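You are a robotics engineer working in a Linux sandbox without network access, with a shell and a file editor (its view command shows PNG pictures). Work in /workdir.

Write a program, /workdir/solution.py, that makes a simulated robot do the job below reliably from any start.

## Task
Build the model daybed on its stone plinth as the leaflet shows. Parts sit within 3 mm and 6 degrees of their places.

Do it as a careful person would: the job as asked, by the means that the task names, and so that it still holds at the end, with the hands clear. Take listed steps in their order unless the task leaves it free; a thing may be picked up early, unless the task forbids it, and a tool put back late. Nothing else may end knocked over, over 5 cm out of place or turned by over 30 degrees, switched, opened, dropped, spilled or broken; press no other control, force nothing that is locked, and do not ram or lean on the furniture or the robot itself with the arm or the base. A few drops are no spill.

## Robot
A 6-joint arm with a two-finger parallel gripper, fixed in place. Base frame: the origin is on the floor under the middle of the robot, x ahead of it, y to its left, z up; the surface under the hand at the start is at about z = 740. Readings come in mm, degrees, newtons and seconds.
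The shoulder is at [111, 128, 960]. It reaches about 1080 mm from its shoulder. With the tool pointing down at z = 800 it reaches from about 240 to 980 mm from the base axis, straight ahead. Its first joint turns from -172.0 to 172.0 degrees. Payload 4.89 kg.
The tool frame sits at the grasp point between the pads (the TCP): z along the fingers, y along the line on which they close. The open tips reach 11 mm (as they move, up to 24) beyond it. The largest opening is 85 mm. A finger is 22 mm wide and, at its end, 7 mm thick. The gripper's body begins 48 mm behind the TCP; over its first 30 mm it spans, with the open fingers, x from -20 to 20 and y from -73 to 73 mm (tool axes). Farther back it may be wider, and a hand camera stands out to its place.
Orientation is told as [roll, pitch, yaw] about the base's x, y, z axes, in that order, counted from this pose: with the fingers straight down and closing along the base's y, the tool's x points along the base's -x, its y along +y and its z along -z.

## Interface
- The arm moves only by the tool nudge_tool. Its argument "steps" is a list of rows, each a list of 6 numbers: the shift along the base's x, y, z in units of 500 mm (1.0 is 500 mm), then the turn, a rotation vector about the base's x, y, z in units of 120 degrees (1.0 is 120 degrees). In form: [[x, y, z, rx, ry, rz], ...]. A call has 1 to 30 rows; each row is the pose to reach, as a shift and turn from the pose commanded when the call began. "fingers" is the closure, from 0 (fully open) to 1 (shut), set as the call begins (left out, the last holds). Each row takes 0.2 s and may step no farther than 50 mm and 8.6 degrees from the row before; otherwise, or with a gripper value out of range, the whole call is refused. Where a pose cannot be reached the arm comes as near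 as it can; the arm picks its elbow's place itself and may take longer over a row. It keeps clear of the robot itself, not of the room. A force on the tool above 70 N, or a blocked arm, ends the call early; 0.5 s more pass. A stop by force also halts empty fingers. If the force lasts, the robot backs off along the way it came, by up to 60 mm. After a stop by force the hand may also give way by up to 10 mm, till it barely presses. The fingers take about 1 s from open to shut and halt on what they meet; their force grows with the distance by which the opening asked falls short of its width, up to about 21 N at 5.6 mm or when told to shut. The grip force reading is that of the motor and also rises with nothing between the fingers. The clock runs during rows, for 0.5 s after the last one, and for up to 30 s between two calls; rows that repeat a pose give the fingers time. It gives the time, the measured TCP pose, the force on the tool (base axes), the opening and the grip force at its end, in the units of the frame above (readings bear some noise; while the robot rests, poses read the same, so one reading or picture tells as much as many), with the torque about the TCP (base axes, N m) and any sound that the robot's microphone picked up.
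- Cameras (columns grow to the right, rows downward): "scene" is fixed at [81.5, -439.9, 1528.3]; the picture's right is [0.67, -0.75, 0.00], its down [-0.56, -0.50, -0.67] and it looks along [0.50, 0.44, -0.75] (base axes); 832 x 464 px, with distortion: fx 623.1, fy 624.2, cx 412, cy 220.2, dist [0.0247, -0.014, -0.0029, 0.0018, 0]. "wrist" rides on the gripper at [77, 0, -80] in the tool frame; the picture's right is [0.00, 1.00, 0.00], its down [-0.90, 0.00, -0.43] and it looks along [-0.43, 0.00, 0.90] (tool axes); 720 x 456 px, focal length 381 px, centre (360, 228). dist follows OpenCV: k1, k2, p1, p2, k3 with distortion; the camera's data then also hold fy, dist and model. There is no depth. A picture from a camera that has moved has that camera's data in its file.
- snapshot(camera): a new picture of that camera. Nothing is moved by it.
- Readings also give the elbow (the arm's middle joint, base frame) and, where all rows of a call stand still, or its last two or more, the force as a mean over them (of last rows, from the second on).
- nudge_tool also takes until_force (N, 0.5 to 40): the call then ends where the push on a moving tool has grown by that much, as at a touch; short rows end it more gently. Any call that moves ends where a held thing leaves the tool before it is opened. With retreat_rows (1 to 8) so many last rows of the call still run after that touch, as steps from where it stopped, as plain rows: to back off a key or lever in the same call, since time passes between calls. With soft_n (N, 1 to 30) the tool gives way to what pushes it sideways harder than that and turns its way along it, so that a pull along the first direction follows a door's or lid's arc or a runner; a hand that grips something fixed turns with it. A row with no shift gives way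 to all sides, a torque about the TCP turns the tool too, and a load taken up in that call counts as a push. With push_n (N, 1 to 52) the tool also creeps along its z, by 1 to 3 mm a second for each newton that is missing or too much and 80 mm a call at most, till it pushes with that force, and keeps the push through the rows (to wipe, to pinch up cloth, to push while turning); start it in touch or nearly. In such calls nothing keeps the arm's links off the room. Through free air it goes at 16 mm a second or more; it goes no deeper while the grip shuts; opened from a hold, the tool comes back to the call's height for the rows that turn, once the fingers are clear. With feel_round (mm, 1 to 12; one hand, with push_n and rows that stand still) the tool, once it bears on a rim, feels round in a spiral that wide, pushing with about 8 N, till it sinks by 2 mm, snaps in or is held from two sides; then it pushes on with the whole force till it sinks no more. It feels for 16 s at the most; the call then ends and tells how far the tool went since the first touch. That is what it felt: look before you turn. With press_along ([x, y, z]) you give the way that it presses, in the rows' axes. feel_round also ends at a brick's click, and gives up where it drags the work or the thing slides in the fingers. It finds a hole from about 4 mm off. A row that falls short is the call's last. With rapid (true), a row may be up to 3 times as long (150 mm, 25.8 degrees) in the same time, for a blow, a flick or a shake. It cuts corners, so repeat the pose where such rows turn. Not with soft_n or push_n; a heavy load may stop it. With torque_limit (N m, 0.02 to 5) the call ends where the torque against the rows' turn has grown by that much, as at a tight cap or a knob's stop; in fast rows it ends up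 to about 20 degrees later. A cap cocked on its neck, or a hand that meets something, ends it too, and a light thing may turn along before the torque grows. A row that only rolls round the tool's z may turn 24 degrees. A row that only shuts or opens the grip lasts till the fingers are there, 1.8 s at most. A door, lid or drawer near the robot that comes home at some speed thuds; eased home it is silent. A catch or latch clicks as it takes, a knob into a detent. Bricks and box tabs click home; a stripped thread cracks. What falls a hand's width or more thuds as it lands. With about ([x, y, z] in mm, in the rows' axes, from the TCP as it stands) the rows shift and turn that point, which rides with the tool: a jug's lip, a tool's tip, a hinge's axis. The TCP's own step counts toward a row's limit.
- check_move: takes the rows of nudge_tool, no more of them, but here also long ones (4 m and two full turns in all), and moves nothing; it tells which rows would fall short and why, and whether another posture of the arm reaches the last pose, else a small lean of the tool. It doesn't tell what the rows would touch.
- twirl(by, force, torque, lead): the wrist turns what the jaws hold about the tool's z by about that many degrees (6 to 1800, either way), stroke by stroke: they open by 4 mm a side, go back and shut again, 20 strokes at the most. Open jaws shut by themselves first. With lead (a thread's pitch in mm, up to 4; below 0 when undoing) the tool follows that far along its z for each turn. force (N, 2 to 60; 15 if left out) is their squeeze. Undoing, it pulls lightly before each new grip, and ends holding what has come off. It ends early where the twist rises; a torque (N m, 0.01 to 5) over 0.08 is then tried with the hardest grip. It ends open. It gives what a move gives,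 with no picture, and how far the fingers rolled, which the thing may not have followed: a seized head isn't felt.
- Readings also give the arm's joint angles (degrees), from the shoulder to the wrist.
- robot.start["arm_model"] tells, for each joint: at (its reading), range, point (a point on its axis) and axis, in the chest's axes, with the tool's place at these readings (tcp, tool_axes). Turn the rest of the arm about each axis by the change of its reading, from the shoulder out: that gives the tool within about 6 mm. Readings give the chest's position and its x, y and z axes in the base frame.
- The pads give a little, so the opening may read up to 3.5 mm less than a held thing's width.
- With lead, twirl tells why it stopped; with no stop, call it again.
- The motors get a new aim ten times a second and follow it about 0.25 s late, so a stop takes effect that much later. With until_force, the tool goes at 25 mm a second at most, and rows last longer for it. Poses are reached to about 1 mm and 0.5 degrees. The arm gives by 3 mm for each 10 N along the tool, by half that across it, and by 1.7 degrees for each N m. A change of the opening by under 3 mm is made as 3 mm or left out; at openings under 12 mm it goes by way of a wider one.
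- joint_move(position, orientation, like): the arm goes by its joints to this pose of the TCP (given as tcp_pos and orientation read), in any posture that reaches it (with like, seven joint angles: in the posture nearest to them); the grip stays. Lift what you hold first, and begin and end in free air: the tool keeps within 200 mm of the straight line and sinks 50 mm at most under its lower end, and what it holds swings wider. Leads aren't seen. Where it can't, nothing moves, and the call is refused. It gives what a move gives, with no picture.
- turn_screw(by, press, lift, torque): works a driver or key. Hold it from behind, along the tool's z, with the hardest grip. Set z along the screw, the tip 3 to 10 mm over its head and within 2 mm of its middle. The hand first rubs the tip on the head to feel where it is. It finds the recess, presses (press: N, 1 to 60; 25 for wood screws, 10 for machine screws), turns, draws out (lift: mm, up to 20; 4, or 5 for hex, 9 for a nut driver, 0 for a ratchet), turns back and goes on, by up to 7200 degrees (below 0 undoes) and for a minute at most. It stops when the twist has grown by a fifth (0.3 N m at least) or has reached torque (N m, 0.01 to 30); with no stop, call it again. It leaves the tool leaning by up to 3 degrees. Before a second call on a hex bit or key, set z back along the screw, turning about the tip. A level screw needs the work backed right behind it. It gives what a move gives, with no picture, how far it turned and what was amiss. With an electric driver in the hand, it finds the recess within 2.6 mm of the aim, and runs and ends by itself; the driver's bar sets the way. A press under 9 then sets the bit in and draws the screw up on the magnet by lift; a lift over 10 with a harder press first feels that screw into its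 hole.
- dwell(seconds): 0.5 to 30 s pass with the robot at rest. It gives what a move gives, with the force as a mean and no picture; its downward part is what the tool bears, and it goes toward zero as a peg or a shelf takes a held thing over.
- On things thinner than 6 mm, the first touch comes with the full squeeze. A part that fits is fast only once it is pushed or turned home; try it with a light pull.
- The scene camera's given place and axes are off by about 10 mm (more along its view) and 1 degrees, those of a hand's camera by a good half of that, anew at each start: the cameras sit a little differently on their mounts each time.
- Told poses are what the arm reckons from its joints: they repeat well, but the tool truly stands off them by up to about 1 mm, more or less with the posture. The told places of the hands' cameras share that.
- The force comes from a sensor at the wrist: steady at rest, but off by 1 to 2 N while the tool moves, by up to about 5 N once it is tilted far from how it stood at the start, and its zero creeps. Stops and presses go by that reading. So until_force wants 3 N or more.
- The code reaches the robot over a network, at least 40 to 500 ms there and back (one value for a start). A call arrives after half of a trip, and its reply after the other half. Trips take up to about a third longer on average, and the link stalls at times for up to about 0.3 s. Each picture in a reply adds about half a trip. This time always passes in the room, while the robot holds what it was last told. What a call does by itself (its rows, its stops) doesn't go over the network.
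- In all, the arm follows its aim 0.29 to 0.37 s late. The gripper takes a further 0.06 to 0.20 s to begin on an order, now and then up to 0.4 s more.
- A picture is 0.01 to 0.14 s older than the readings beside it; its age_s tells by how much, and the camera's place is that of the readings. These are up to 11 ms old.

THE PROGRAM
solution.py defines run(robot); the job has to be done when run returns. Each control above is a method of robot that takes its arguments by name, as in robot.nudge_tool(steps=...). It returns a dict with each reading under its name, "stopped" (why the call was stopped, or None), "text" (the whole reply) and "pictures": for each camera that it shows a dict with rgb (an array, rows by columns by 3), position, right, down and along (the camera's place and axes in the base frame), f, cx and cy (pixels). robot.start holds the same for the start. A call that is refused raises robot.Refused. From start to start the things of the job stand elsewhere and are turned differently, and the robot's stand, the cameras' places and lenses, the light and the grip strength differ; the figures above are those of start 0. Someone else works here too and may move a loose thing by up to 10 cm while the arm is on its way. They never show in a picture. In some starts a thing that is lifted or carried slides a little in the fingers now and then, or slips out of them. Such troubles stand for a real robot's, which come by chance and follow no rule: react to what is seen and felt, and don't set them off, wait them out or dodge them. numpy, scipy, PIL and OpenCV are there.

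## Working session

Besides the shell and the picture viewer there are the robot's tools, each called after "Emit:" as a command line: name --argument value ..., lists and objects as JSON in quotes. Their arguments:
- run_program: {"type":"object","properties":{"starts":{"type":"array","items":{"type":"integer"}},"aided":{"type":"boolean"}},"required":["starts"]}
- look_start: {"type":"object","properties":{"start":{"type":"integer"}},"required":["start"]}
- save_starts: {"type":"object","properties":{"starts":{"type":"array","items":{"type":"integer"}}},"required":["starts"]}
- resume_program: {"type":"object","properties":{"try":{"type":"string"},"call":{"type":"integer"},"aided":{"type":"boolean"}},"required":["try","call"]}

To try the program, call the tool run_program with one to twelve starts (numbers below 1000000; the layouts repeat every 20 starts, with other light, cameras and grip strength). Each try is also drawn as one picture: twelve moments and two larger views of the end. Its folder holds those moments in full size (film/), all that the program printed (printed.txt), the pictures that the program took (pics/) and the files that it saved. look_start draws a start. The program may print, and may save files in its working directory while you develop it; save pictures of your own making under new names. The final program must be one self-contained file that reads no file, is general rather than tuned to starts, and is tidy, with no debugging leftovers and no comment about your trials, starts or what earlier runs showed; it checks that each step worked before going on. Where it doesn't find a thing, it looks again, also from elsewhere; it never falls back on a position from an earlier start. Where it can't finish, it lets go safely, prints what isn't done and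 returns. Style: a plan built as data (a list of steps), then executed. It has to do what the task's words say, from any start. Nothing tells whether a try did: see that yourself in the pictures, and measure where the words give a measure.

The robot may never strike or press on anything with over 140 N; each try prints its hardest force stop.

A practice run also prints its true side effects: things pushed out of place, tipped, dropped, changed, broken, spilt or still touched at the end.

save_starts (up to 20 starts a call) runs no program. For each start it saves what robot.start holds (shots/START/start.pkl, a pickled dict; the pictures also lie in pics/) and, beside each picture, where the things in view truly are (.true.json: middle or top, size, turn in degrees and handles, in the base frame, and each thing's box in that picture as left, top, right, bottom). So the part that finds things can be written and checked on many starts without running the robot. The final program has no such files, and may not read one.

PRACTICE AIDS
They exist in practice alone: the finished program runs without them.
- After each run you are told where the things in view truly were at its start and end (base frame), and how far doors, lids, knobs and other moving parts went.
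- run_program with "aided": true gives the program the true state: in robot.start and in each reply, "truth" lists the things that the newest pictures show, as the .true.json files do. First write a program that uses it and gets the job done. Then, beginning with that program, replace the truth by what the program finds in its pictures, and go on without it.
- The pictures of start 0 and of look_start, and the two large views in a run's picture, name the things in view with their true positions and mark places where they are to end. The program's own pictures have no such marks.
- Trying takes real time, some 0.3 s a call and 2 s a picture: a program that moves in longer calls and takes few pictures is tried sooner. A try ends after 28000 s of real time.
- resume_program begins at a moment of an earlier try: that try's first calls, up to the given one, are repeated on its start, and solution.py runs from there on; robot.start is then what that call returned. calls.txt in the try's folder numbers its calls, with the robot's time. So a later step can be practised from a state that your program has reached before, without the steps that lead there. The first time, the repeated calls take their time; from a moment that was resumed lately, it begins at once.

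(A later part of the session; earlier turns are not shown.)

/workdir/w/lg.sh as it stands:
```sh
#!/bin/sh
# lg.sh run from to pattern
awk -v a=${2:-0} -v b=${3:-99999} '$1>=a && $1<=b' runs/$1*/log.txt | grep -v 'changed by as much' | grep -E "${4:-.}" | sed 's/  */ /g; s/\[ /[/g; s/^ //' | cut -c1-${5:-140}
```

```bash
cd /workdir
w/lg.sh 013_start0 560 99999 'STEP|PRINT| in |in:|inspect|pressed|stopped|park|shove|set down|!|seated|check|confirm|slid|took' 125 | awk '$1>690 && $1<900' | head -60; echo; w/lg.sh 013_start14 200 99999 '' 125 | grep -v 'clear way' | tail -12
```

```text
692.1 #129 confirm [-0.27 -0.19 -0.1 ] 0.25 0.66
698.1 #129 took short 0.64 error [-0.41 -0.62 0.74] gap 35.70 force [0.21 0.02 -0.07]
712.2 #132 in short -0.44 force [0.5 -0.1 0.6] at [-0.14 0.04 -0.44 0.09 -0.01 -0.33]
715.7 #133 inspect [0.37 -0.17 -0.09 -0.15 -0.13 -0.3 ] 0.45 0.47
715.7 #133 STEP backrest (0 47 58) from [805. 83. 765.] cost 0.3 w8 tip[45, 0, 24] tilt 0/0 gaps 26/20 drop 0.0
721.0 #134 confirm [0.39 0.74 -0.03] 0.10 0.90
727.8 #134 took short -0.59 error [-0.21 -0.44 -0.38] gap 8.10 force [0.67 -0.65 1.35]
749.9 #140 in short 1.86 force [1.6 -1.4 1.1] at [0.4 0.38 1.81 0.09 0.06 -0.07]
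758.4 #140 pressed 9.29 [1. -2. 1.5]
760.1 #140 PRINT Trying again: the backrest stands proud
774.7 #144 check backrest [620.29 78.67 820.36] [0.36 -7.02 8.56 0. 0. 0.12] 0.70
774.7 #144 seated 0.38 [0.36 -7.02 8.56 0. 0. 0.12]
774.7 #144 check low table [573.07 79.71 828.03] [-0.2 0.3 -0.96 -0. 0. 0.04] 0.57
774.7 #144 seated 0.55 [-0.2 0.3 -0.96 -0. 0. 0.04]
774.7 #144 check bolster [571.07 -6.26 823.51] [-0.13 -0.01 -0.79 -0. 0. -0.05] 0.83
774.7 #144 seated 0.73 [-0.13 -0.01 -0.79 -0. 0. -0.05]
774.7 #144 check bolster [575.06 165.69 823.54] [-0.18 -0.73 -0.39 0. 0. 0.08] 0.70
774.7 #144 seated 0.63 [-0.18 -0.73 -0.39 0. 0. 0.08]
774.7 #144 check cushion [574.23 129.7 822.94] [-0.97 0.27 -1.26 0. 0. -1.51] 0.63
774.7 #144 seated 0.48 [-0.97 0.27 -1.26 0. 0. -1.51]
774.7 #144 check cushion [571.91 29.73 822.92] [-0.73 -0.98 -1.06 -0. 0. -0.99] 0.65
774.7 #144 seated 0.52 [-0.73 -0.98 -1.06 -0. 0. -0.99]
774.7 #144 STEP backrest (0 47 58) from [621. 72. 829.] cost 0.3 w8 tip[-45, 0, 24] tilt 0/0 gaps 26/20 drop 0.0
784.2 #145 confirm [-0.36 0.55 0.05] 0.26 0.54
791.3 #145 took short -0.08 error [0.18 0.45 0.02] gap 8.10 force [0.61 -0.39 0.76]
802.9 #148 in short -1.54 force [-0.3 -0.3 4.8] at [-0.14 -0.36 -1.54 0. 0.07 0.06]
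806.7 #149 inspect [-0.07 -0.81 0.13 -0.1 0.01 -0.06] 0.52 0.54
806.7 #149 STEP armrest (-106 -5 58) from [555. -212. 761.] cost 2.5 w8 tip[0, 0, 30] tilt 0/0 gaps 26/20 drop 5.5
813.9 #150 confirm [5.9 -0.11 0.03] 179.78 0.91
813.9 #150 PRINT Trying again: the armrest lies a little differently
813.9 #150 STEP armrest (-106 -5 58) from [555. -166. 760.] cost 2.5 w8 tip[0, 0, 30] tilt 0/0 gaps 26/20 drop 5.5
816.8 #151 confirm [0. 0.35 -0.01] 0.08 0.94
824.5 #151 took short -0.21 error [-0.07 -0.36 -0.01] gap 8.10 force [0.04 -0.42 0.11]
838.7 #154 in short -0.64 force [0.5 -0.5 1. ] at [-0.58 -0.16 -0.64 0.22 0.15 0.1 ]
847.5 #154 pressed -0.46 [0.1 -0.8 5.4]
849.4 #155 inspect [0.2 -0.07 -0.07 0.09 -0.07 -0.02] 0.46 0.47
849.4 #155 STEP armrest (106 -5 58) from [561. -212. 761.] cost 2.6 w8 tip[0, 0, 28] tilt 0/0 gaps 26/20 drop 5.5
857.4 #156 confirm [-3.96 0.29 -0.01] 179.98 0.94
857.4 #156 PRINT Trying again: the armrest lies a little differently
857.4 #156 STEP armrest (106 -5 58) from [557. -212. 761.] cost 2.5 w8 tip[0, 0, 28] tilt 0/0 gaps 26/20 drop 5.5
865.0 #157 confirm [4.02 -0.14 0.02] 179.97 0.92
865.0 #157 PRINT Trying again: the armrest lies a little differently
865.0 #157 STEP armrest (106 -5 58) from [561. -212. 761.] cost 2.6 w8 tip[0, 0, 28] tilt 0/0 gaps 26/20 drop 5.5
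872.5 #158 confirm [-5.57 0.03 -0.04] 179.98 0.92
872.5 #158 PRINT Trying again: the armrest lies a little differently
872.5 #158 STEP armrest (106 -5 58) from [555. -212. 761.] cost 2.5 w8 tip[0, 0, 28] tilt 0/0 gaps 26/20 drop 5.5
879.9 #159 confirm [5.72 -0. 0.02] 179.97 0.92
879.9 #159 PRINT Trying again: the armrest lies a little differently
879.9 #159 STEP armrest (106 -5 58) from [561. -212. 761.] cost 2.6 w8 tip[0, 0, 28] tilt 0/0 gaps 26/20 drop 5.5
887.2 #160 confirm [-4.25 0.05 -0.04] 179.99 0.94
887.2 #160 PRINT Trying again: the armrest lies a little differently
887.2 #160 STEP armrest (106 -5 58) from [557. -212. 761.] cost 2.5 w8 tip[0, 0, 28] tilt 0/0 gaps 26/20 drop 5.5
894.6 #161 confirm [-1.1 -0.11 -0. ] 0.01 0.90

235.2 #057 held [-0. 0.01 0.01 0. -0.04 0. ] 0.90 0.91 0.90
235.2 #057 model [0.21 0.11 -0.07] 0.08 0.91
235.2 #057 miss [0.08 0.39 0.54]
238.6 #057 in short -0.45 force [-0.7 -0.1 7.4] at [-0.12 -0.01 -0.45 0.1 0.27 -0.39]
242.4 #058 model [-0.41 0.04 -0.06] 0.09 0.86
242.4 #058 inspect [0.14 -0.08 -1.04 -0.05 0.4 -0.3 ] 0.86 0.98
242.4 #058 STEP short apron (104.40 0 34) from [912. -284. 751.] cost 0.3 w18 tip[-22, 0, 15] tilt 0/0 gaps 36/30 drop 0.0
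246.5 #059 confirm [0.49 0.45 -0.13] 0.02 0.86
251.9 #059 took short 0.34 error [0.23 0.38 0.24] gap 0.00 force [0.69 -0.05 0.7 ]
251.9 #059 !lost short apron [912.68 -284.56 750.87] goal [633.2 -52.47 774.25] gap 0.00
253.6 #059 PRINT Trying again: the short apron is not in the fingers
260.3 #060 END cpu 34.70
```

```bash
cd /workdir && w/lg.sh 013_start10 0 1110 'STEP|PRINT| in |in:|inspect|pressed|stopped|park|shove|set down|!|found|missing|slid' 115 | grep -v "^[0-9.]* #02[0-9] found" | cut -d' ' -f2- | head -150
```

```text
#028 missing []
#028 STEP leg (-104.00 -45.00 6) from [536. 22. 771.] cost 0.1 w18 tip[4, 0, 19] tilt 0/0 gaps 36/30 drop 0.0
#032 in short 0.04 force [-0.6 1.3 1. ] at [0.36 -0.04 0.03 -0.02 0. 0.24]
#033 inspect [0.21 0.6 -0.82 0.11 -0.25 0.22] 0.82 0.85
#033 STEP leg (-104.00 45.00 6) from [795. -138. 774.] cost 0.1 w18 tip[4, 0, 19] tilt 0/0 gaps 36/30 drop 0.
#035 !stopped stopped in row 7: the held thing left the tool; the commanded pose is now the measured one
#035 !travel [256.94 -221.82 80.55 0. -0. -0.24] [0.4 0.5 0.9] t: 149.1
#035 !lost leg [672.38 -31.51 881.22] goal [415.51 191.29 746.16] gap 0.00
#035 PRINT Trying again: the leg is not in the fingers
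#039 found leg [658.47 -24.53 749. ] 25 tilt 90 0.87
#039 found leg [718.87 -76.47 749. ] 15 tilt 90 0.82
#039 missing []
#039 STEP leg (-104.00 45.00 6) from [569. -282. 771.] cost 0.1 w18 tip[4, 0, 19] tilt 0/0 gaps 36/30 drop 0.
#044 in short -0.68 force [-0.2 0.2 1.5] at [0.56 0.64 -0.68 0.52 0.01 0.18]
#045 inspect [0.41 0.14 -0.96 -0.03 -0.13 0.18] 0.78 0.83
#045 STEP leg (104.00 -45.00 6) from [719. -76. 749.] cost 5.3 w18 tip[0, 0, 24] tilt 40/50 gaps 36/30 drop 0
#051 in short -0.76 force [0.1 0.8 6.6] at [0.29 -0.25 -0.66 0.33 -0.2 0.04]
#052 inspect [0.25 0.13 -0.41 0.27 -0.18 0.29] 0.99 0.99
#052 STEP leg (104.00 45.00 6) from [658. -25. 749.] cost 5.7 w18 tip[0, 0, 33] tilt 40/50 gaps 30/30 drop 0.
#059 in short 10.84 force [1.1 0.6 -0.2] at [-0.53 -0.12 10.8 -0.1 0.05 0.19]
#062 in short 10.45 force [0.5 0.3 -0.3] at [0.49 -0.11 10.41 -0.09 0.01 -0.24]
#064 in short 9.64 force [1.1 -0.2 -0.6] at [-1.05 0.98 9.76 0.31 -0.06 -0.21]
#069 in short 8.81 force [0.8 0.1 0.1] at [0.44 -0.71 8.98 0.43 -0.26 0.08]
#071 in short 9.01 force [0.5 1. -0.3] at [0.29 -0.61 8.94 -0.19 0.18 0.19]
#076 in short 7.67 force [0.6 0. -0.6] at [0.51 1.1 7.6 -0.18 0.14 -0.25]
#077 PRINT Trying again: the leg does not go in
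#078 !stopped stopped in row 5: the arm was blocked (forearm on something outside); the commanded pose is now
#078 PRINT Trying again: the hand was stopped: stopped in row 5: the arm was blocked (forearm on something ou
#079 set down 4.10 [-0.9 0.1 0.9]
#079 STEP leg (104.00 45.00 6) from [657. -22. 752.] cost 4.6 w18 tip[4, 0, 33] tilt 40/40 gaps 36/30 drop 0.
#087 in short 9.81 force [0. 0.7 0.1] at [0.25 0.25 9.83 0.04 -0.02 -0.04]
#090 in short 9.09 force [0.2 0.2 0.1] at [-0.19 -0.13 9.11 0.05 0.12 -0.13]
#092 in short 9.04 force [0.5 0.3 0.9] at [-1.23 -0.67 8.97 -0.2 0.14 0.04]
#097 in short -0.39 force [1.2 3.2 6. ] at [0.35 0.12 -0.32 0.23 -0.08 0.26]
#098 inspect [0.06 0.53 -0.56 -0.13 -0.16 0.25] 0.76 0.77
#098 STEP short apron (-104.40 0 34) from [764. -269. 751.] cost 0.1 w18 tip[0, 0, 9] tilt 0/0 gaps 36/30 dro
#106 in short -1.25 force [-0.1 0.4 6.6] at [-0.02 -0.26 -1.25 -0.1 -0.03 0.06]
#107 inspect [0.13 -0.07 -1.39 0.17 -0.09 0.14] 0.85 0.96
#107 STEP short apron (104.40 0 34) from [733. -177. 751.] cost 0.2 w18 tip[10, 0, 9] tilt 0/0 gaps 36/30 dro
#111 in short -0.69 force [-1.1 0.2 5.4] at [0.45 -0.06 -0.7 -0.07 0.01 0.25]
#112 inspect [-0.12 -0.21 -0.61 0.02 0.34 0.28] 0.86 0.90
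#112 STEP long apron (0 -45.60 34) from [700. 83. 755.] cost 0.5 w18 tip[40, 0, 11] tilt 0/0 gaps 36/30 drop 
#117 in short -0.53 force [0.5 0.8 1.4] at [0.2 -0.15 -0.5 -0.15 -0.03 -0.22]
#118 inspect [-0.28 0.1 -0.61 0. -0.22 -0.02] 0.88 0.90
#118 STEP long apron (0 45.60 34) from [750. 83. 755.] cost 0.5 w18 tip[40, 0, 15] tilt 0/0 gaps 36/30 drop 0
#125 in short 4.09 force [-0.5 0.2 1.4] at [-0.13 0.39 4.04 0.26 0.06 0.34]
#130 in short -1.70 force [-0.9 -0.5 3.4] at [0.14 0.14 -1.73 0.25 0.04 0.02]
#131 inspect [-0.18 0.1 -1.1 0.01 -0.1 0. ] 0.94 0.96
#131 STEP seat frame (0 0 56) from [659. 289. 746.] cost 0.2 w14 tip[0, 0, 2] tilt 0/0 gaps 32/26 drop 0.0
#137 in short -0.50 force [-1.1 0.3 5.4] at [-0.12 0.4 -0.5 0.24 -0.21 -0.15]
#138 inspect [-0.02 -0.13 -0.63 0.24 0. 0.05] 0.69 0.82
#138 STEP yellow pad (0 -19.30 64) from [715. 413. 746.] cost 0.4 w37 tip[30, 0, 6] tilt 0/0 gaps 55/49 drop 
#145 in short 0.21 force [0.4 0.7 0. ] at [0.09 0.47 0.24 0.32 -0.06 -0.15]
#145 slid [2.06 -17.45 67.69] [-1. 1.2 -0.2] False
#145 slid [1.94 -20.53 63.81] [0.8 0.2 -0.3] False
#145 pressed -0.92 [1. -0.2 1.3]
#146 inspect [1.16 -0.5 -0.11 0.11 0.04 -0.17] 0.76 0.71
#146 STEP red pad (0 18.60 64) from [463. 374. 746.] cost 2.8 w37 tip[-30, 0, 8] tilt 0/0 gaps 55/49 drop 5.8
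#153 in short -0.62 force [0.9 0.7 0.7] at [-0.73 0.22 -0.5 -0.09 -0.24 0.25]
#153 slid [0.91 18.57 67.6 ] [-0.7 0.3 -0.2] False
#153 pressed -0.47 [0.6 -0.2 1.6]
#154 inspect [-0.24 -0.18 -0.51 0.09 -0.55 0.05] 0.58 0.68
#154 STEP bolster (-86 0 76) from [411. -90. 748.] cost 0.1 w16 tip[0, 0, 3] tilt 0/0 gaps 34/28 drop 0.0
#158 in short -0.83 force [0.7 0.6 1.4] at [0.01 -0.62 -0.83 -0.04 0.13 0.19]
#159 inspect [0.4 -0.42 -0.34 0.97 0.01 -0.05] 0.49 0.68
#159 STEP bolster (86 0 76) from [390. -2. 748.] cost 0.3 w16 tip[-12, 0, 3] tilt 0/0 gaps 34/28 drop 0.0
#161 !stopped stopped in row 7: the held thing left the tool; the commanded pose is now the measured one
#161 !travel [-158.23 -121.7 -0.63 -0. 0. -1.37] [-0.1 0.2 0.7] t: 713.3
#161 !lost bolster [435.07 29.21 847.51] goal [604.54 141.36 816.58] gap 0.00
#161 PRINT Trying again: the bolster is not in the fingers
#165 found bolster [402.31 5.87 747.5 ] 174 tilt 0 0.72
#165 missing []
#165 STEP bolster (86 0 76) from [402. 6. 748.] cost 0.1 w16 tip[0, 0, 3] tilt 0/0 gaps 34/28 drop 0.0
#170 in short -1.18 force [0.6 -0.2 4.5] at [0.97 0.41 -1.18 0.16 0.33 -0.33]
#171 inspect [0.66 0.56 -0.21 0.74 -0.06 0.47] 0.25 0.67
#171 STEP low table (0 0 76) from [380. -291. 752.] cost 0.3 w46 tip[0, 0, 12] tilt 0/0 gaps 64/58 drop 0.0
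#172 !stopped stopped in row 4: the held thing left the tool; the commanded pose is now the measured one
#172 !lost low table [379.92 -290.59 811.11] goal [518.46 143.05 816.38] gap 19.60
#172 PRINT Trying again: the low table is not in the fingers
#176 found low table [366.45 -284.13 752. ] 59 tilt 0 0.90
#176 missing []
#176 STEP low table (0 0 76) from [366. -284. 752.] cost 0.3 w46 tip[0, 0, 12] tilt 0/0 gaps 64/58 drop 0.0
#180 in short -1.56 force [1.1 0.5 1.8] at [0.72 -0.27 -1.56 -0.46 -0.1 0.17]
#181 inspect [0.51 -0.63 -1.74 -0.72 0.04 0.49] 0.21 0.69
#181 STEP cushion (-50 0 76) from [625. -284. 747.] cost 0.1 w36 tip[0, 0, 3] tilt 0/0 gaps 54/48 drop 0.0
#185 in short -0.94 force [1. 0. 1.7] at [0.15 -0.74 -0.94 -0.24 0.04 -0.07]
#186 inspect [-0.4 -0.47 0.04 -0.49 -0.31 -0.12] 0.37 0.47
#186 STEP cushion (50 0 76) from [663. -187. 747.] cost 0.1 w36 tip[0, 0, 3] tilt 0/0 gaps 54/48 drop 0.0
#188 !stopped stopped in row 15: the held thing left the tool; the commanded pose is now the measured one
#188 !travel [9.92 -32.47 39.42 -0.01 -0. -0.14] [0.2 0.4 0.2] t: 866.2
#188 !lost cushion [578.6 109.43 886.77] goal [568.61 142.04 816.45] gap 0.00
#188 PRINT Trying again: the cushion is not in the fingers
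#192 found cushion [582.27 30.15 746.9 ] 74 tilt 0 0.67
#192 missing []
#192 STEP cushion (50 0 76) from [582. 30. 747.] cost 0.1 w36 tip[0, 0, 3] tilt 0/0 gaps 54/48 drop 0.0
#196 in short -0.97 force [1.6 -0.2 1.5] at [-0.28 0.28 -0.97 -0.03 0.33 -0.18]
#197 inspect [-0.17 -0.05 -0.13 -0.36 -0.31 -1.17] 0.50 0.51
#197 STEP backrest (0 47 58) from [806. 84. 763.] cost 0.4 w8 tip[45, 0, 29] tilt 0/0 gaps 26/20 drop 0.0
#202 in: blocked 2.11
#207 in short 2.82 force [0. 1.7 2.4] at [0.31 0.86 2.93 -0.18 -0.12 -0.03]
#207 pressed -1.93 [-0.2 0.3 3.5]
#208 inspect [-0.54 -0.22 0.36 -2.4 0.2 -0.76] 0.41 0.46
#208 STEP armrest (-106 -5 58) from [555. -212. 760.] cost 2.5 w8 tip[0, 0, 30] tilt 0/0 gaps 26/20 drop 5.5
#209 !stopped stopped in row 4: the held thing left the tool; the commanded pose is now the measured one
#209 !lost armrest [555.56 -211.67 820.43] goal [411.98 141.92 798.35] gap 0.00
#209 PRINT Trying again: the armrest is not in the fingers
#213 found armrest [578.36 -200.39 755.47] -24 tilt 90 0.90
#213 missing []
#213 STEP armrest (-106 -5 58) from [554. -166. 758.] cost 2.5 w8 tip[0, 0, 30] tilt 0/0 gaps 26/20 drop 5.5
#220 in short 2.02 force [-0.3 -0.5 6.9] at [0.46 0.02 2.02 0.1 0.09 -0.23]
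#220 pressed 8.92 [0. 0.7 2.3]
#220 PRINT Trying again: the armrest stands proud
#224 missing ['low table']
#224 STEP bolster (-86 0 76) None
#224 park bolster from [606. 138. 824.] cost 1.7 w16 tip[-24, 0, 6] tilt 5/0 gaps 28/28 drop 0
#225 PRINT Trying again: the bolster is not where it was
#229 missing ['low table']
#229 STEP bolster (-86 0 76) None
#229 park bolster from [605. 137. 824.] cost 2.1 w16 tip[-24, 0, 6] tilt 5/0 gaps 23/28 drop 0
#232 set down -0.45 [0.7 1. 0.6]
```

```bash
cd /workdir && w/lg.sh 013_start10 895 1060 '' 125 | cut -d' ' -f2- | grep -v " model " | head -90; python3 w/rv.py 013_start10 201 207 208 219 221 222 -c 130 20 590 330 -k 1 -w 3
```

```text
#195 held [-0. -0. 0.06 0. 0.12 -0. ] 0.33 0.33 0.34
#195 miss [0.13 0.24 0.16]
#196 held [-0. -0. -0.07 0. -0.31 -0. ] 0.51 0.52 0.60
#196 miss [0.33 0.24 0.88]
#196 in short -0.97 force [1.6 -0.2 1.5] at [-0.28 0.28 -0.97 -0.03 0.33 -0.18]
#197 inspect [-0.17 -0.05 -0.13 -0.36 -0.31 -1.17] 0.50 0.51
#197 STEP backrest (0 47 58) from [806. 84. 763.] cost 0.4 w8 tip[45, 0, 29] tilt 0/0 gaps 26/20 drop 0.0
#198 confirm [-0.33 -1.06 -0.01] 0.09 0.92
#198 took short 0.13 error [-0.21 -0.64 0.02] gap 8.10 force [0.57 0.63 1.1 ]
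#199 held [-0.49 -0.01 2.24 0.01 0.04 -0.16] 0.85 0.94 0.94
#200 held [0. 0. 0.51 0. 15.99 0. ] 0.21 0.31 0.37
#200 miss [12.84 1.39 43.09]
#201 held [0.24 1.11 -5.59 -0.12 -10.92 1.33] 0.30 0.57 0.57
#201 miss [6. 2.49 35.44]
#202 held [-0.47 0.2 -8.39 -0.02 3.52 0.01] 0.12 0.41 0.41
#202 miss [1.7 1.12 12.23]
#202 in: blocked 2.11
#203 held [0. 0.01 2.7 0. 0.23 0.01] 0.39 0.44 0.49
#204 held [-0. 0.01 -3.16 0. -1.07 0.01] 0.31 0.49 0.50
#204 miss [0.69 1.18 6.28]
#205 held [0. 0.01 -3.21 0. -0.43 0.01] 0.30 0.46 0.52
#205 miss [0.19 0.95 4.19]
#206 held [0. 0.02 -1.76 0. -0.11 0.01] 0.39 0.48 0.49
#206 miss [1.09 0.98 4.08]
#207 held [-0. 0. -3.17 0. -0.94 0. ] 0.32 0.46 0.48
#207 miss [1.34 1.18 10.25]
#207 in short 2.82 force [0. 1.7 2.4] at [0.31 0.86 2.93 -0.18 -0.12 -0.03]
#207 pressed -1.93 [-0.2 0.3 3.5]
#208 inspect [-0.54 -0.22 0.36 -2.4 0.2 -0.76] 0.41 0.46
#208 STEP armrest (-106 -5 58) from [555. -212. 760.] cost 2.5 w8 tip[0, 0, 30] tilt 0/0 gaps 26/20 drop 5.5
#209 confirm [0.12 -0.05 -0.01] 0.14 0.87
#209 took short -0.21 error [0.34 -0.24 -0.21] gap 8.10 force [0.68 0.71 0.16]
#209 !stopped stopped in row 4: the held thing left the tool; the commanded pose is now the measured one
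#209 !lost armrest [555.56 -211.67 820.43] goal [411.98 141.92 798.35] gap 0.00
#209 PRINT Trying again: the armrest is not in the fingers
#213 check armrest [555.73 -165.45 758. ] [-1.44 -0.39 1.39 -0. 0. -0.39] 0.79
#213 found armrest [578.36 -200.39 755.47] -24 tilt 90 0.90
#213 missing []
#213 STEP armrest (-106 -5 58) from [554. -166. 758.] cost 2.5 w8 tip[0, 0, 30] tilt 0/0 gaps 26/20 drop 5.5
#214 confirm [1.07 0.31 -0.03] 0.17 0.90
#214 took short 0.15 error [-0.36 -0.03 0.15] gap 8.10 force [0.17 0.62 0.54]
#215 held [-0.68 -0. 0.81 0.03 -1.25 -0.27] 0.79 0.87 0.87
#216 held [-0. -0. -0.51 0. 0.88 -0. ] 0.37 0.42 0.50
#216 miss [0.59 0.14 2.04]
#217 held [-0. -0. -0.05 0. 0.05 -0. ] 0.33 0.33 0.39
#217 miss [0.61 0.09 0.32]
#218 held [0. -0. -0.04 0. 0.03 -0. ] 0.31 0.32 0.38
#218 miss [0.41 0.91 0.39]
#219 held [-0. -0. -0.05 0. 0.04 -0. ] 0.35 0.35 0.41
#219 miss [0.73 0.63 0.94]
#220 held [-0. -0. -0.04 0. 0.02 -0. ] 0.31 0.31 0.36
#220 miss [0.28 0.58 0.98]
#220 in short 2.02 force [-0.3 -0.5 6.9] at [0.46 0.02 2.02 0.1 0.09 -0.23]
#220 pressed 8.92 [0. 0.7 2.3]
#220 PRINT Trying again: the armrest stands proud
#224 check armrest [412.51 142.26 815.36] [-7.2 -5.9 8.31 -4.82 11.63 -0.47] 0.39
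#224 seated 0.31 [-7.2 -5.9 8.31 -4.82 11.63 -0.47]
#224 check bolster [432.67 146.91 823.5 ] [0.32 -7.09 0.93 0. -0. -0.64] 0.71
#224 seated 0.18 [0.32 -7.09 0.93 0. -0. -0.64]
#224 check cushion [468.65 145.74 822.92] [0.35 -0.9 -0.61 0. -0. -0.74] 0.55
#224 seated 0.44 [0.35 -0.9 -0.61 0. -0. -0.74]
#224 check bolster [604.58 141.33 823.59] [1.78 -2.68 0.26 2.87 -4.51 0.86] 0.61
#224 seated 0.17 [1.78 -2.68 0.26 2.87 -4.51 0.86]
#224 check low table [518.62 144.12 828.04] [0.93 -9.18 0.18 0. 0. 0.04] 0.35
#224 seated 0.08 [0.93 -9.18 0.18 0. 0. 0.04]
#224 check cushion [568.6 142.5 822.97] [-0.27 -1.18 -0.11 0. -0. -0.01] 0.47
#224 seated 0.32 [-0.27 -1.18 -0.11 0. -0. -0.01]
#224 missing ['low table']
#224 STEP bolster (-86 0 76) None
#224 park bolster from [606. 138. 824.] cost 1.7 w16 tip[-24, 0, 6] tilt 5/0 gaps 28/28 drop 0
#225 confirm [-0.35 0.13 -0.02] 0.94 0.42
#225 PRINT Trying again: the bolster is not where it was
```

View /workdir/w/a.png

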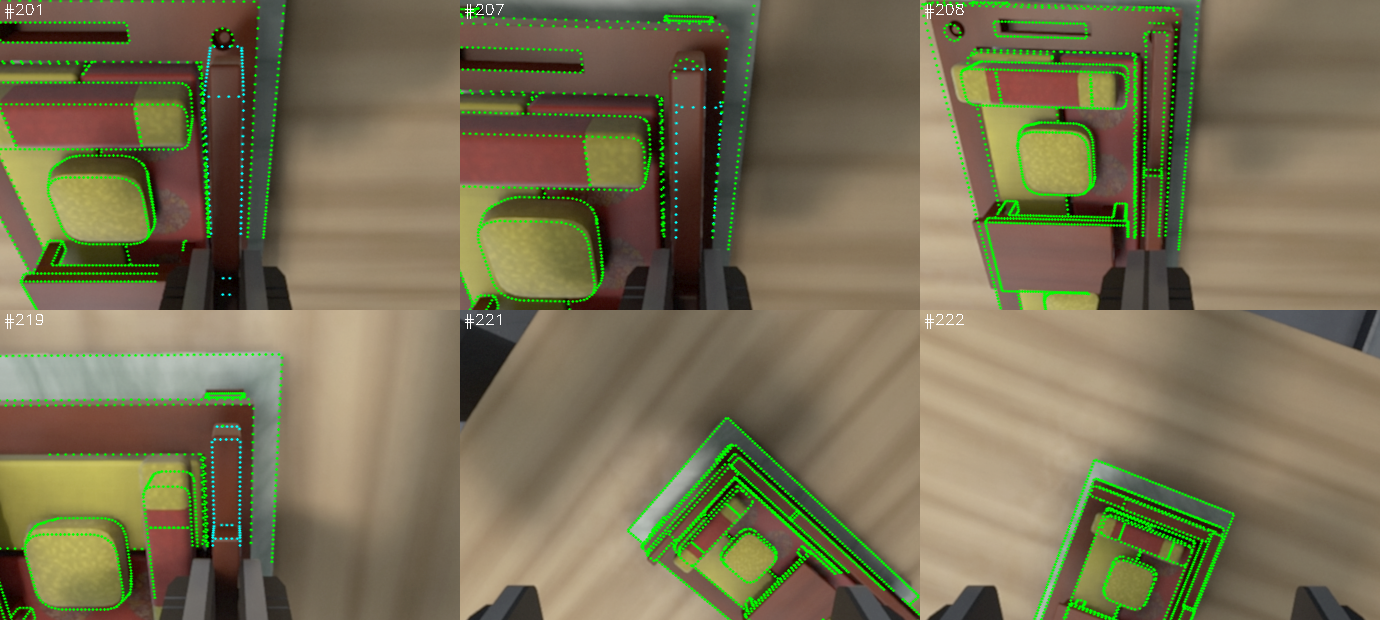

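```bash
cd /workdir && wc -l src/*.py && cat build.sh && cat src/a_head.py src/b_solid.py src/c_parts.py
```

```text
   92 src/a_head.py
  131 src/b_solid.py
  165 src/c_parts.py
  314 src/d_vision.py
  140 src/e_arm.py
  270 src/f_find.py
  141 src/g_room.py
  157 src/h_grip.py
   52 src/i_plan.py
  203 src/j_eyes.py
  246 src/k_hands.py
  120 src/l_job.py
 2031 total
#!/bin/sh
# build.sh [extra files appended]
cd /workdir; cat src/*.py "$@" > solution.py; python3 -c "import ast;ast.parse(open('solution.py').read())"
"""Builds the model daybed on its plinth, step by step as the leaflet shows.

Every part has a solid model. The hand camera is calibrated on the plinth, the parts are found by
fitting their models to pictures, and each grip and path is checked against what stands around.
Lengths are in mm, angles in degrees, and a pose is a 4 x 4 matrix.
"""
import functools
import itertools
from dataclasses import dataclass, replace

import cv2
import numpy as np
from scipy import ndimage
from scipy.spatial import ConvexHull
from scipy.spatial.transform import Rotation

TABLE = 740.0
X, Y, Z = np.eye(3)
DOWN = np.diag([-1.0, 1.0, -1.0])


# ---------------------------------------------------------------- poses

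def unit(v):
    v = np.asarray(v, float)
    return v / np.maximum(np.linalg.norm(v, axis=-1, keepdims=True), 1e-12)


def turn(axis, degrees):
    return rotation(np.asarray(axis, float) * np.radians(degrees))


def rotation(vector):
    return cv2.Rodrigues(np.asarray(vector, float))[0]


def rotation_vector(R):
    return Rotation.from_matrix(R).as_rotvec()


def pose(p=(0, 0, 0), R=None):
    T = np.eye(4)
    T[:3, 3] = p
    if R is not None:
        T[:3, :3] = R
    return T


def inverse(T):
    return pose(-T[:3, :3].T @ T[:3, 3], T[:3, :3].T)


def carry(T, points):
    return points @ T[:3, :3].T + T[:3, 3]


def shifted(T, by):
    return pose(T[:3, 3] + by, T[:3, :3])


def stepped(T, step):
    """T after a shift and a turn (radians) about its own origin, both in the outer frame."""
    return pose(T[:3, 3] + step[:3], rotation(step[3:]) @ T[:3, :3])


def step_between(A, B):
    return np.r_[B[:3, 3] - A[:3, 3], rotation_vector(B[:3, :3] @ A[:3, :3].T)]


def apart(A, B):
    """Distance and angle between two poses."""
    cosine = (np.trace(B[:3, :3] @ A[:3, :3].T) - 1) / 2
    return np.linalg.norm(B[:3, 3] - A[:3, 3]), np.degrees(np.arccos(np.clip(cosine, -1, 1)))


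def bearing(v):
    return np.degrees(np.arctan2(v[1], v[0]))


def heading(degrees):
    return np.array([np.cos(np.radians(degrees)), np.sin(np.radians(degrees)), 0.0])


def wrapped(degrees):
    return (degrees + 180) % 360 - 180


def slope(v):
    """Angle between a direction and the upward one."""
    return np.degrees(np.arccos(np.clip(v[2], -1, 1)))


# ---------------------------------------------------------------- solids

WOOD, CLOTH, YELLOW, STONE, PLAIN = range(5)


class Piece:
    """A convex piece of a solid. On a rounded one only the outline counts as an edge."""

    def __init__(self, corners, colour=WOOD, rounded=False):
        corners = np.array(corners, float)
        hull = ConvexHull(corners)
        _, first, face = np.unique(np.round(hull.equations, 4) + 0.0, axis=0, return_index=True,
                                   return_inverse=True)
        face = face.ravel()
        self.normals, self.offsets = hull.equations[first, :3], -hull.equations[first, 3]
        self.corners, self.colour, self.rounded = corners[hull.vertices], colour, rounded
        self.triangles = corners[hull.simplices]
        self.edges = []
        for i, (triangle, neighbours) in enumerate(zip(hull.simplices, hull.neighbors)):
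            for k, j in enumerate(neighbours):
                if i < j and face[i] != face[j]:
                    bend = self.normals[face[i]] @ self.normals[face[j]]
                    self.edges.append((*corners[np.delete(triangle, k)], rounded and bend > 0.5))


def box(x, y, z, **more):
    return Piece(list(itertools.product(x, y, z)), **more)


def both(half):
    return -half, half


def stack(*levels, **more):
    """The hull of flat outlines, each given with its height."""
    return Piece([(x, y, z) for outline, z in levels for x, y in outline], **more)


def oblong(hx, hy, x=0.0, y=0.0):
    return [(x - hx, y - hy), (x + hx, y - hy), (x + hx, y + hy), (x - hx, y + hy)]


def circle(radius, x=0.0, y=0.0, sides=12):
    return [(x, y) + radius * heading(a)[:2] for a in (np.arange(sides) + 0.5) * 360 / sides]


def soft_oblong(hx, hy, radius, sides=3):
    return [np.array([sx * (hx - radius), sy * (hy - radius)]) + radius * heading(a)[:2] * (sx, sy)
            for sx in (-1, 1) for sy in (-1, 1) for a in np.linspace(0, 90, sides + 1)]


def rim(outline, z):
    return np.array([(x, y, z) for x, y in outline])


def along(a, b, spacing):
    n = max(1, int(round(np.linalg.norm(b - a) / spacing)))
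    return a + (b - a) * ((np.arange(n) + 0.5) / n)[:, None]


class Solid:
    """A union of convex pieces, with the rims of its holes. Edges under `sunk` are not looked for."""

    def __init__(self, pieces, rims=(), spacing=2.0, sunk=-1.0):
        self.pieces, self.rims, self.spacing, self.sunk = pieces, rims, spacing, sunk
        self.normals = np.vstack([p.normals for p in pieces]).astype(np.float32)
        self.offsets = np.concatenate([p.offsets for p in pieces]).astype(np.float32)
        self.starts = np.cumsum([0] + [len(p.offsets) for p in pieces[:-1]])
        self.colours = np.array([p.colour for p in pieces])
        self.corners = np.vstack([p.corners for p in pieces])
        self.low, self.high = self.corners.min(0), self.corners.max(0)
        self.middle = (self.low + self.high) / 2
        self.radius = np.linalg.norm(self.corners - self.middle, axis=1).max()
        self.made = {}

    def distance(self, points):
        """Signed distance from the solid; short of the true one off its corners."""
        heights = self.normals @ points.T.astype(np.float32) - self.offsets[:, None]
        ends = [*self.starts[1:], len(heights)]
        return np.min([heights[a:b].max(0) for a, b in zip(self.starts, ends)], axis=0)

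    def hits(self, points, eye, through=False):
        """For each piece and point: does the piece lie between the point and the eye?"""
        height = self.normals @ points.T.astype(np.float32)
        room = self.offsets[:, None] - (0.0 if through else 0.08) - height
        rate = (self.normals @ eye.astype(np.float32))[:, None] - height
        t = room / np.where(np.abs(rate) < 1e-6, 1e-6, rate)
        inward = rate < -1e-6
        entry, leave = np.where(inward, t, -np.inf), np.where(inward, np.inf, t)
        ends = [*self.starts[1:], len(t)]
        entry = np.array([entry[a:b].max(0) for a, b in zip(self.starts, ends)])
        leave = np.array([leave[a:b].min(0) for a, b in zip(self.starts, ends)])
        return (entry < leave) & (entry < 1) & (through | (leave > 0.002))

    def edge_samples(self):
        """Points on the true edges, their directions, and which are rounded or rims."""
        if 'edges' not in self.made:
            rows = [(p, unit(b - a), soft, False) for piece in self.pieces
                    for a, b, soft in piece.edges for p in along(a, b, self.spacing) if p[2] > self.sunk]
            points, tangents = (np.array([r[i] for r in rows]) for i in (0, 1))
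            u = unit(np.cross(tangents, (0.31, 0.57, 0.76)))
            v = np.cross(tangents, u)
            ring = [self.distance(points + 0.3 * (np.cos(a) * u + np.sin(a) * v)) < 0
                    for a in np.arange(72) * np.pi / 36 + 0.013]
            filled = np.sum(ring, axis=0)
            _, first = np.unique(np.round(points / (0.6 * self.spacing)), axis=0, return_index=True)
            rows = [rows[i] for i in sorted(first) if filled[i] < 66 and abs(filled[i] - 36) > 1]
            rows += [(p, unit(b - a), False, True) for loop in self.rims
                     for a, b in zip(loop, np.roll(loop, 1, axis=0))
                     for p in along(a, b, min(self.spacing, 1.5))]
            self.made['edges'] = tuple(np.array(column) for column in zip(*rows))
        return self.made['edges']

    def skin(self, spacing):
        """Points spread over the surface."""
        if spacing not in self.made:
            points = []
            for piece in self.pieces:
                for a, b, c in piece.triangles:
                    longest = max(np.linalg.norm(e) for e in (b - a, c - a, c - b))
                    n = int(2 * longest / spacing) + 1
                    i, j = np.nonzero(np.add.outer(np.arange(n + 1), np.arange(n + 1)) <= n)
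                    points.append(a + np.outer(i / n, b - a) + np.outer(j / n, c - a))
            points = np.vstack(points)
            points = points[self.distance(points) > -0.5]
            points = points[np.argsort(-np.linalg.norm(points - self.middle, axis=1))]
            _, first = np.unique(np.floor(points / spacing + 0.37), axis=0, return_index=True)
            self.made[spacing] = points[first]
        return self.made[spacing]


# ---------------------------------------------------------------- the kit

PIN_X, PIN_Y = 104.0, 45.0
PINS = [(x, y) for x in both(PIN_X) for y in both(PIN_Y)]


def tenon(hx, hy, x=0.0):
    return stack((oblong(hx - 1, hy - 1, x), 0), (oblong(hx, hy, x), 1.5), (oblong(hx, hy, x), 10))


def valance(half, arcs, top):
    """The scalloped board under an apron."""
    span = 2 * half / arcs
    pieces = [box(both(half), both(3), (3.6, top))]
    for x in np.linspace(-half, half, arcs + 1):
        ends = [(np.clip(x + dx, -half, half), z) for dx, z in ((0, 0), (-0.3 * span, 3.6), (0.3 * span, 3.6))]
        pieces.append(Piece([(px, y, z) for px, z in ends for y in both(3)]))
    return pieces


def padded(hx, hy, height, colour, x=0.0, bevel=1.2):
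    def outline(inset):
        return [p + (x, 0) for p in soft_oblong(hx - inset, hy - inset, 1.5, 1)]
    return stack((outline(bevel), 0), (outline(0), bevel), (outline(0), height - bevel),
                 (outline(bevel), height), colour=colour, rounded=True)


PLINTH = Solid([box(both(130), both(70), (0, 16), colour=STONE)],
               [rim(oblong(5.5, 5.5, x, y), 16) for x, y in PINS], spacing=3.0, sunk=15)
PLINTH_SPACE = Solid([box(both(130), both(70), (0, 200), colour=PLAIN)])
LEG = Solid([tenon(5, 5),
             stack((oblong(9, 9), 10), (oblong(9, 9), 14), (oblong(7, 7), 17)),
             stack((oblong(7, 7), 17), (oblong(9, 9), 27), (oblong(9, 9), 40)),
             stack((circle(3.05), 40), (circle(3.05), 58), (circle(1.5), 61), rounded=True)], spacing=1.0)
SHORT_APRON = Solid([box(both(54), both(9), (12, 17)), box(both(35.5), both(9), (17, 22)),
                     *valance(35, 3, 12)],
                    [rim(circle(3.6, x), z) for x in both(PIN_Y) for z in (12, 17)], spacing=1.5)
LONG_APRON = Solid([box(both(113), both(9), (17, 22)), *valance(94, 5, 17)],
                   [rim(circle(3.6, x), z) for x in both(PIN_X) for z in (17, 22)])
FRAME = Solid([box(both(115), (s * 38, s * 56), (0, 12)) for s in (-1, 1)]
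              + [box((s * 97, s * 115), both(38), (0, 12)) for s in (-1, 1)]
              + [box((x - 7, x + 7), both(38), (0, 8)) for x in (-62, 0, 62)],
              [rim(circle(3.6, x, y), 12) for x, y in PINS]
              + [rim(oblong(12.5, 3, x, 47), 12) for x in both(55)]
              + [rim(oblong(3, 20.5, x, -5), 12) for x in both(106)], spacing=3.0)
RED_PAD, YELLOW_PAD = (Solid([padded(96.5, 18.5, 12, colour)], spacing=3.0) for colour in (CLOTH, YELLOW))
BOLSTER = Solid([stack(*[(outline, z) for z in (0, 15)], colour=colour, rounded=True) for outline, colour in (
    (oblong(19.6, 7.6), CLOTH),
    *(([(s * x, y) for x, y in soft_oblong(34.5, 7.6, 3, 2) if x > 0] + [(s * 19.6, y) for y in both(7.6)], YELLOW)
      for s in (-1, 1)))],
    [rim([(x, y) for y in both(7)], 15) for x in both(19.6)], spacing=1.5)
CUSHION = Solid([stack(*[(soft_oblong(half, half, 7.5), z) for half, z in ((16, 0), (17.6, 7), (16.4, 13.8))],
                       colour=YELLOW, rounded=True)], spacing=1.5)
LOW_TABLE = Solid([box(both(35), both(23), (20, 24)), box(both(33), both(21), (14, 20))]
                  + [stack((oblong(3, 3, x, y), 0), (oblong(3, 3, x, y), 14))
                     for x in both(30) for y in both(18)], spacing=1.5)
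BACKREST = Solid([box(both(110), both(4), (10, 39)), box(both(52), both(4), (39, 45)),
                  tenon(12, 2.5, -55), tenon(12, 2.5, 55)])
ARMREST = Solid([box(both(47), both(4), (10, 27)), box((-20, 47), both(4), (27, 36)), tenon(20, 2.5)],
                spacing=1.5)


# The bench: fixed holders, told from the middle of the backrest's one, with y toward the leaflet.
HOLDERS = [Solid([box(both(85), both(12), (0, 12), colour=PLAIN)], sunk=11),
           Solid([box(both(114), (-120, -40), (0, 3), colour=PLAIN)]
                 + [box((s * 100, s * 114), (-120, -40), (0, 22), colour=PLAIN) for s in (-1, 1)], sunk=11),
           Solid([box((170, 279), (-55, 25), (0, 3), colour=PLAIN)]
                 + [box((x, x + 14), (-55, 25), (0, 22), colour=PLAIN) for x in (170, 265)], sunk=11),
           Solid([box((169, 201), (-302, -118), (0, 12), colour=PLAIN)],
                 [rim(oblong(5.75, 5.75, 185, y), 12) for y in (-282, -234, -186, -138)], sunk=11),
           Solid([box((236, 308), (-284, -216), (0, 12), colour=PLAIN)], sunk=11)]
# Where parts stand in their holders, and how they are turned.
RACKED = {'backrest': [(0, 0, 0)], 'armrest': [(249, -250, 90), (295, -250, 90)],
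          'long apron': [(0, -55, 0), (0, -105, 0)]}
# The parts of another kit stand to the right: a rack of posts, a roof and a base.
OTHER_KIT = Solid([box((450, 590), (-314, -234), (0, 12), colour=PLAIN),
                   box((461, 579), (-307, -241), (0, 160), colour=PLAIN),
                   stack(*[([(520, -92) + radius * heading(a)[:2] for a in range(0, 360, 60)], z)
                           for radius, z in ((98, 0), (98, 14), (12, 70))], colour=PLAIN),
                   box((615, 860), (-340, -100), (0, 60), colour=PLAIN)])
WALLS = Solid([box((-700, -467), (-1200, 500), (0, 1500), colour=PLAIN),
               box((-700, 1500), (255, 500), (0, 1500), colour=PLAIN)])
BENCH = rim([(-455, -600), (600, -600), (600, 240), (-455, 240)], 0)
# A leaflet leans on its stand; it is told from the middle of its lower edge.
LEAFLET = Solid([stack((oblong(214, 104, 0, 98), 0), (oblong(214, 28, 0, 174), 268), colour=PLAIN)])


@dataclass(eq=False)
class Pinch:
    """A way to hold a part: the axis closed along, its width there, and where the tips may be.

    `spots` lie on the other level axis. A `rough` pinch only serves to set the part down better.
    """
    axis: int
    width: float
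    spots: tuple
    heights: tuple
    cost: float = 0.0
    rough: bool = False


@dataclass(eq=False)
class Kind:
    """A kind of part: how many there are, its turns that look alike, and how it may lie and be held.

    The softer its outline, the greater the `doubt` in what a picture shows of it between the fingers.
    """
    name: str
    solid: Solid
    count: int
    alike: int
    rests: list
    pinches: list
    doubt: float = 0.02

    @property
    def parks(self):
        """The ways it may be set down: squarely on one of its sides."""
        return [R for R in self.rests if np.abs(R[2]).max() > 0.999]

    def flips(self, T):
        """A pose, and the one end for end if that is easily taken for it."""
        return [T, T @ pose(R=turn(Z, 180))] if self.alike == 1 else [T]

    def twins(self, T):
        return [T @ pose(R=turn(Z, 360 * i / self.alike)) for i in range(self.alike)]

    def nearest(self, T, other):
        """That twin of a pose which is turned most like another pose."""
        return min(self.twins(T), key=lambda twin: apart(twin, other)[1])


def rolled(*angles, about=X):
    return [turn(about, angle) for angle in angles]


def mirrored(*values):
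    return sorted({s * value for value in values for s in (-1, 1)})


PAD_PINCHES = [Pinch(1, 37, mirrored(30), (2, 5.5, 7.5)), Pinch(1, 37, mirrored(0, 50, 70), (5.5, 7.5), 1)]
KINDS = {kind.name: kind for kind in (
    Kind('seat frame', FRAME, 1, 1, rolled(0),
         [Pinch(0, 14, mirrored(0), (1.8, 3.5)), Pinch(0, 14, mirrored(15), (1.8, 3.5), 1)]),
    Kind('red pad', RED_PAD, 1, 2, rolled(0), PAD_PINCHES, doubt=0.6),
    Kind('yellow pad', YELLOW_PAD, 1, 2, rolled(0), PAD_PINCHES, doubt=0.6),
    Kind('long apron', LONG_APRON, 2, 2, rolled(0, 71, 180),
         [Pinch(1, 18, mirrored(40), (11, 15)), Pinch(1, 18, mirrored(0, 20, 60, 75), (11, 15), 1)]),
    Kind('backrest', BACKREST, 1, 2, rolled(0, 90),
         [Pinch(1, 8, mirrored(45), (24, 29)), Pinch(1, 8, mirrored(0, 60), (24, 29), 1)]),
    Kind('low table', LOW_TABLE, 1, 2, rolled(0, 90, 180),
         [Pinch(1, 46, mirrored(0, 15), (12, 16)), Pinch(0, 70, mirrored(0, 10), (12, 16), 0.2)]),
    Kind('short apron', SHORT_APRON, 2, 2, rolled(0, 63, 90, 180),
         [Pinch(1, 18, mirrored(0, 10, 22), (9, 12, 15)),
          Pinch(0, 70.5, range(-14, 15, 2), range(-6, 34, 2), 1, rough=True)]),
    Kind('armrest', ARMREST, 2, 1, rolled(0, 90, -90),
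         [Pinch(1, 8, (0, 10, 20, 30), (16, 24, 28, 30)), Pinch(1, 8, (-35, -20), (16, 20), 0.5)]),
    Kind('bolster', BOLSTER, 2, 2, rolled(0),
         [Pinch(1, 16, mirrored(0, 12, 24), (3, 6)), Pinch(0, 70, mirrored(0), (3, 6), 0.5)], doubt=2),
    Kind('cushion', CUSHION, 2, 4, rolled(0),
         [Pinch(axis, 35.7, mirrored(0, 5), (3, 5)) for axis in (0, 1)], doubt=2),
    Kind('leg', LEG, 4, 4, rolled(0, 55, 90, about=Y),
         [Pinch(axis, 18, mirrored(0, 4, 8), (19, 24, 29, 33)) for axis in (0, 1)]))}
```

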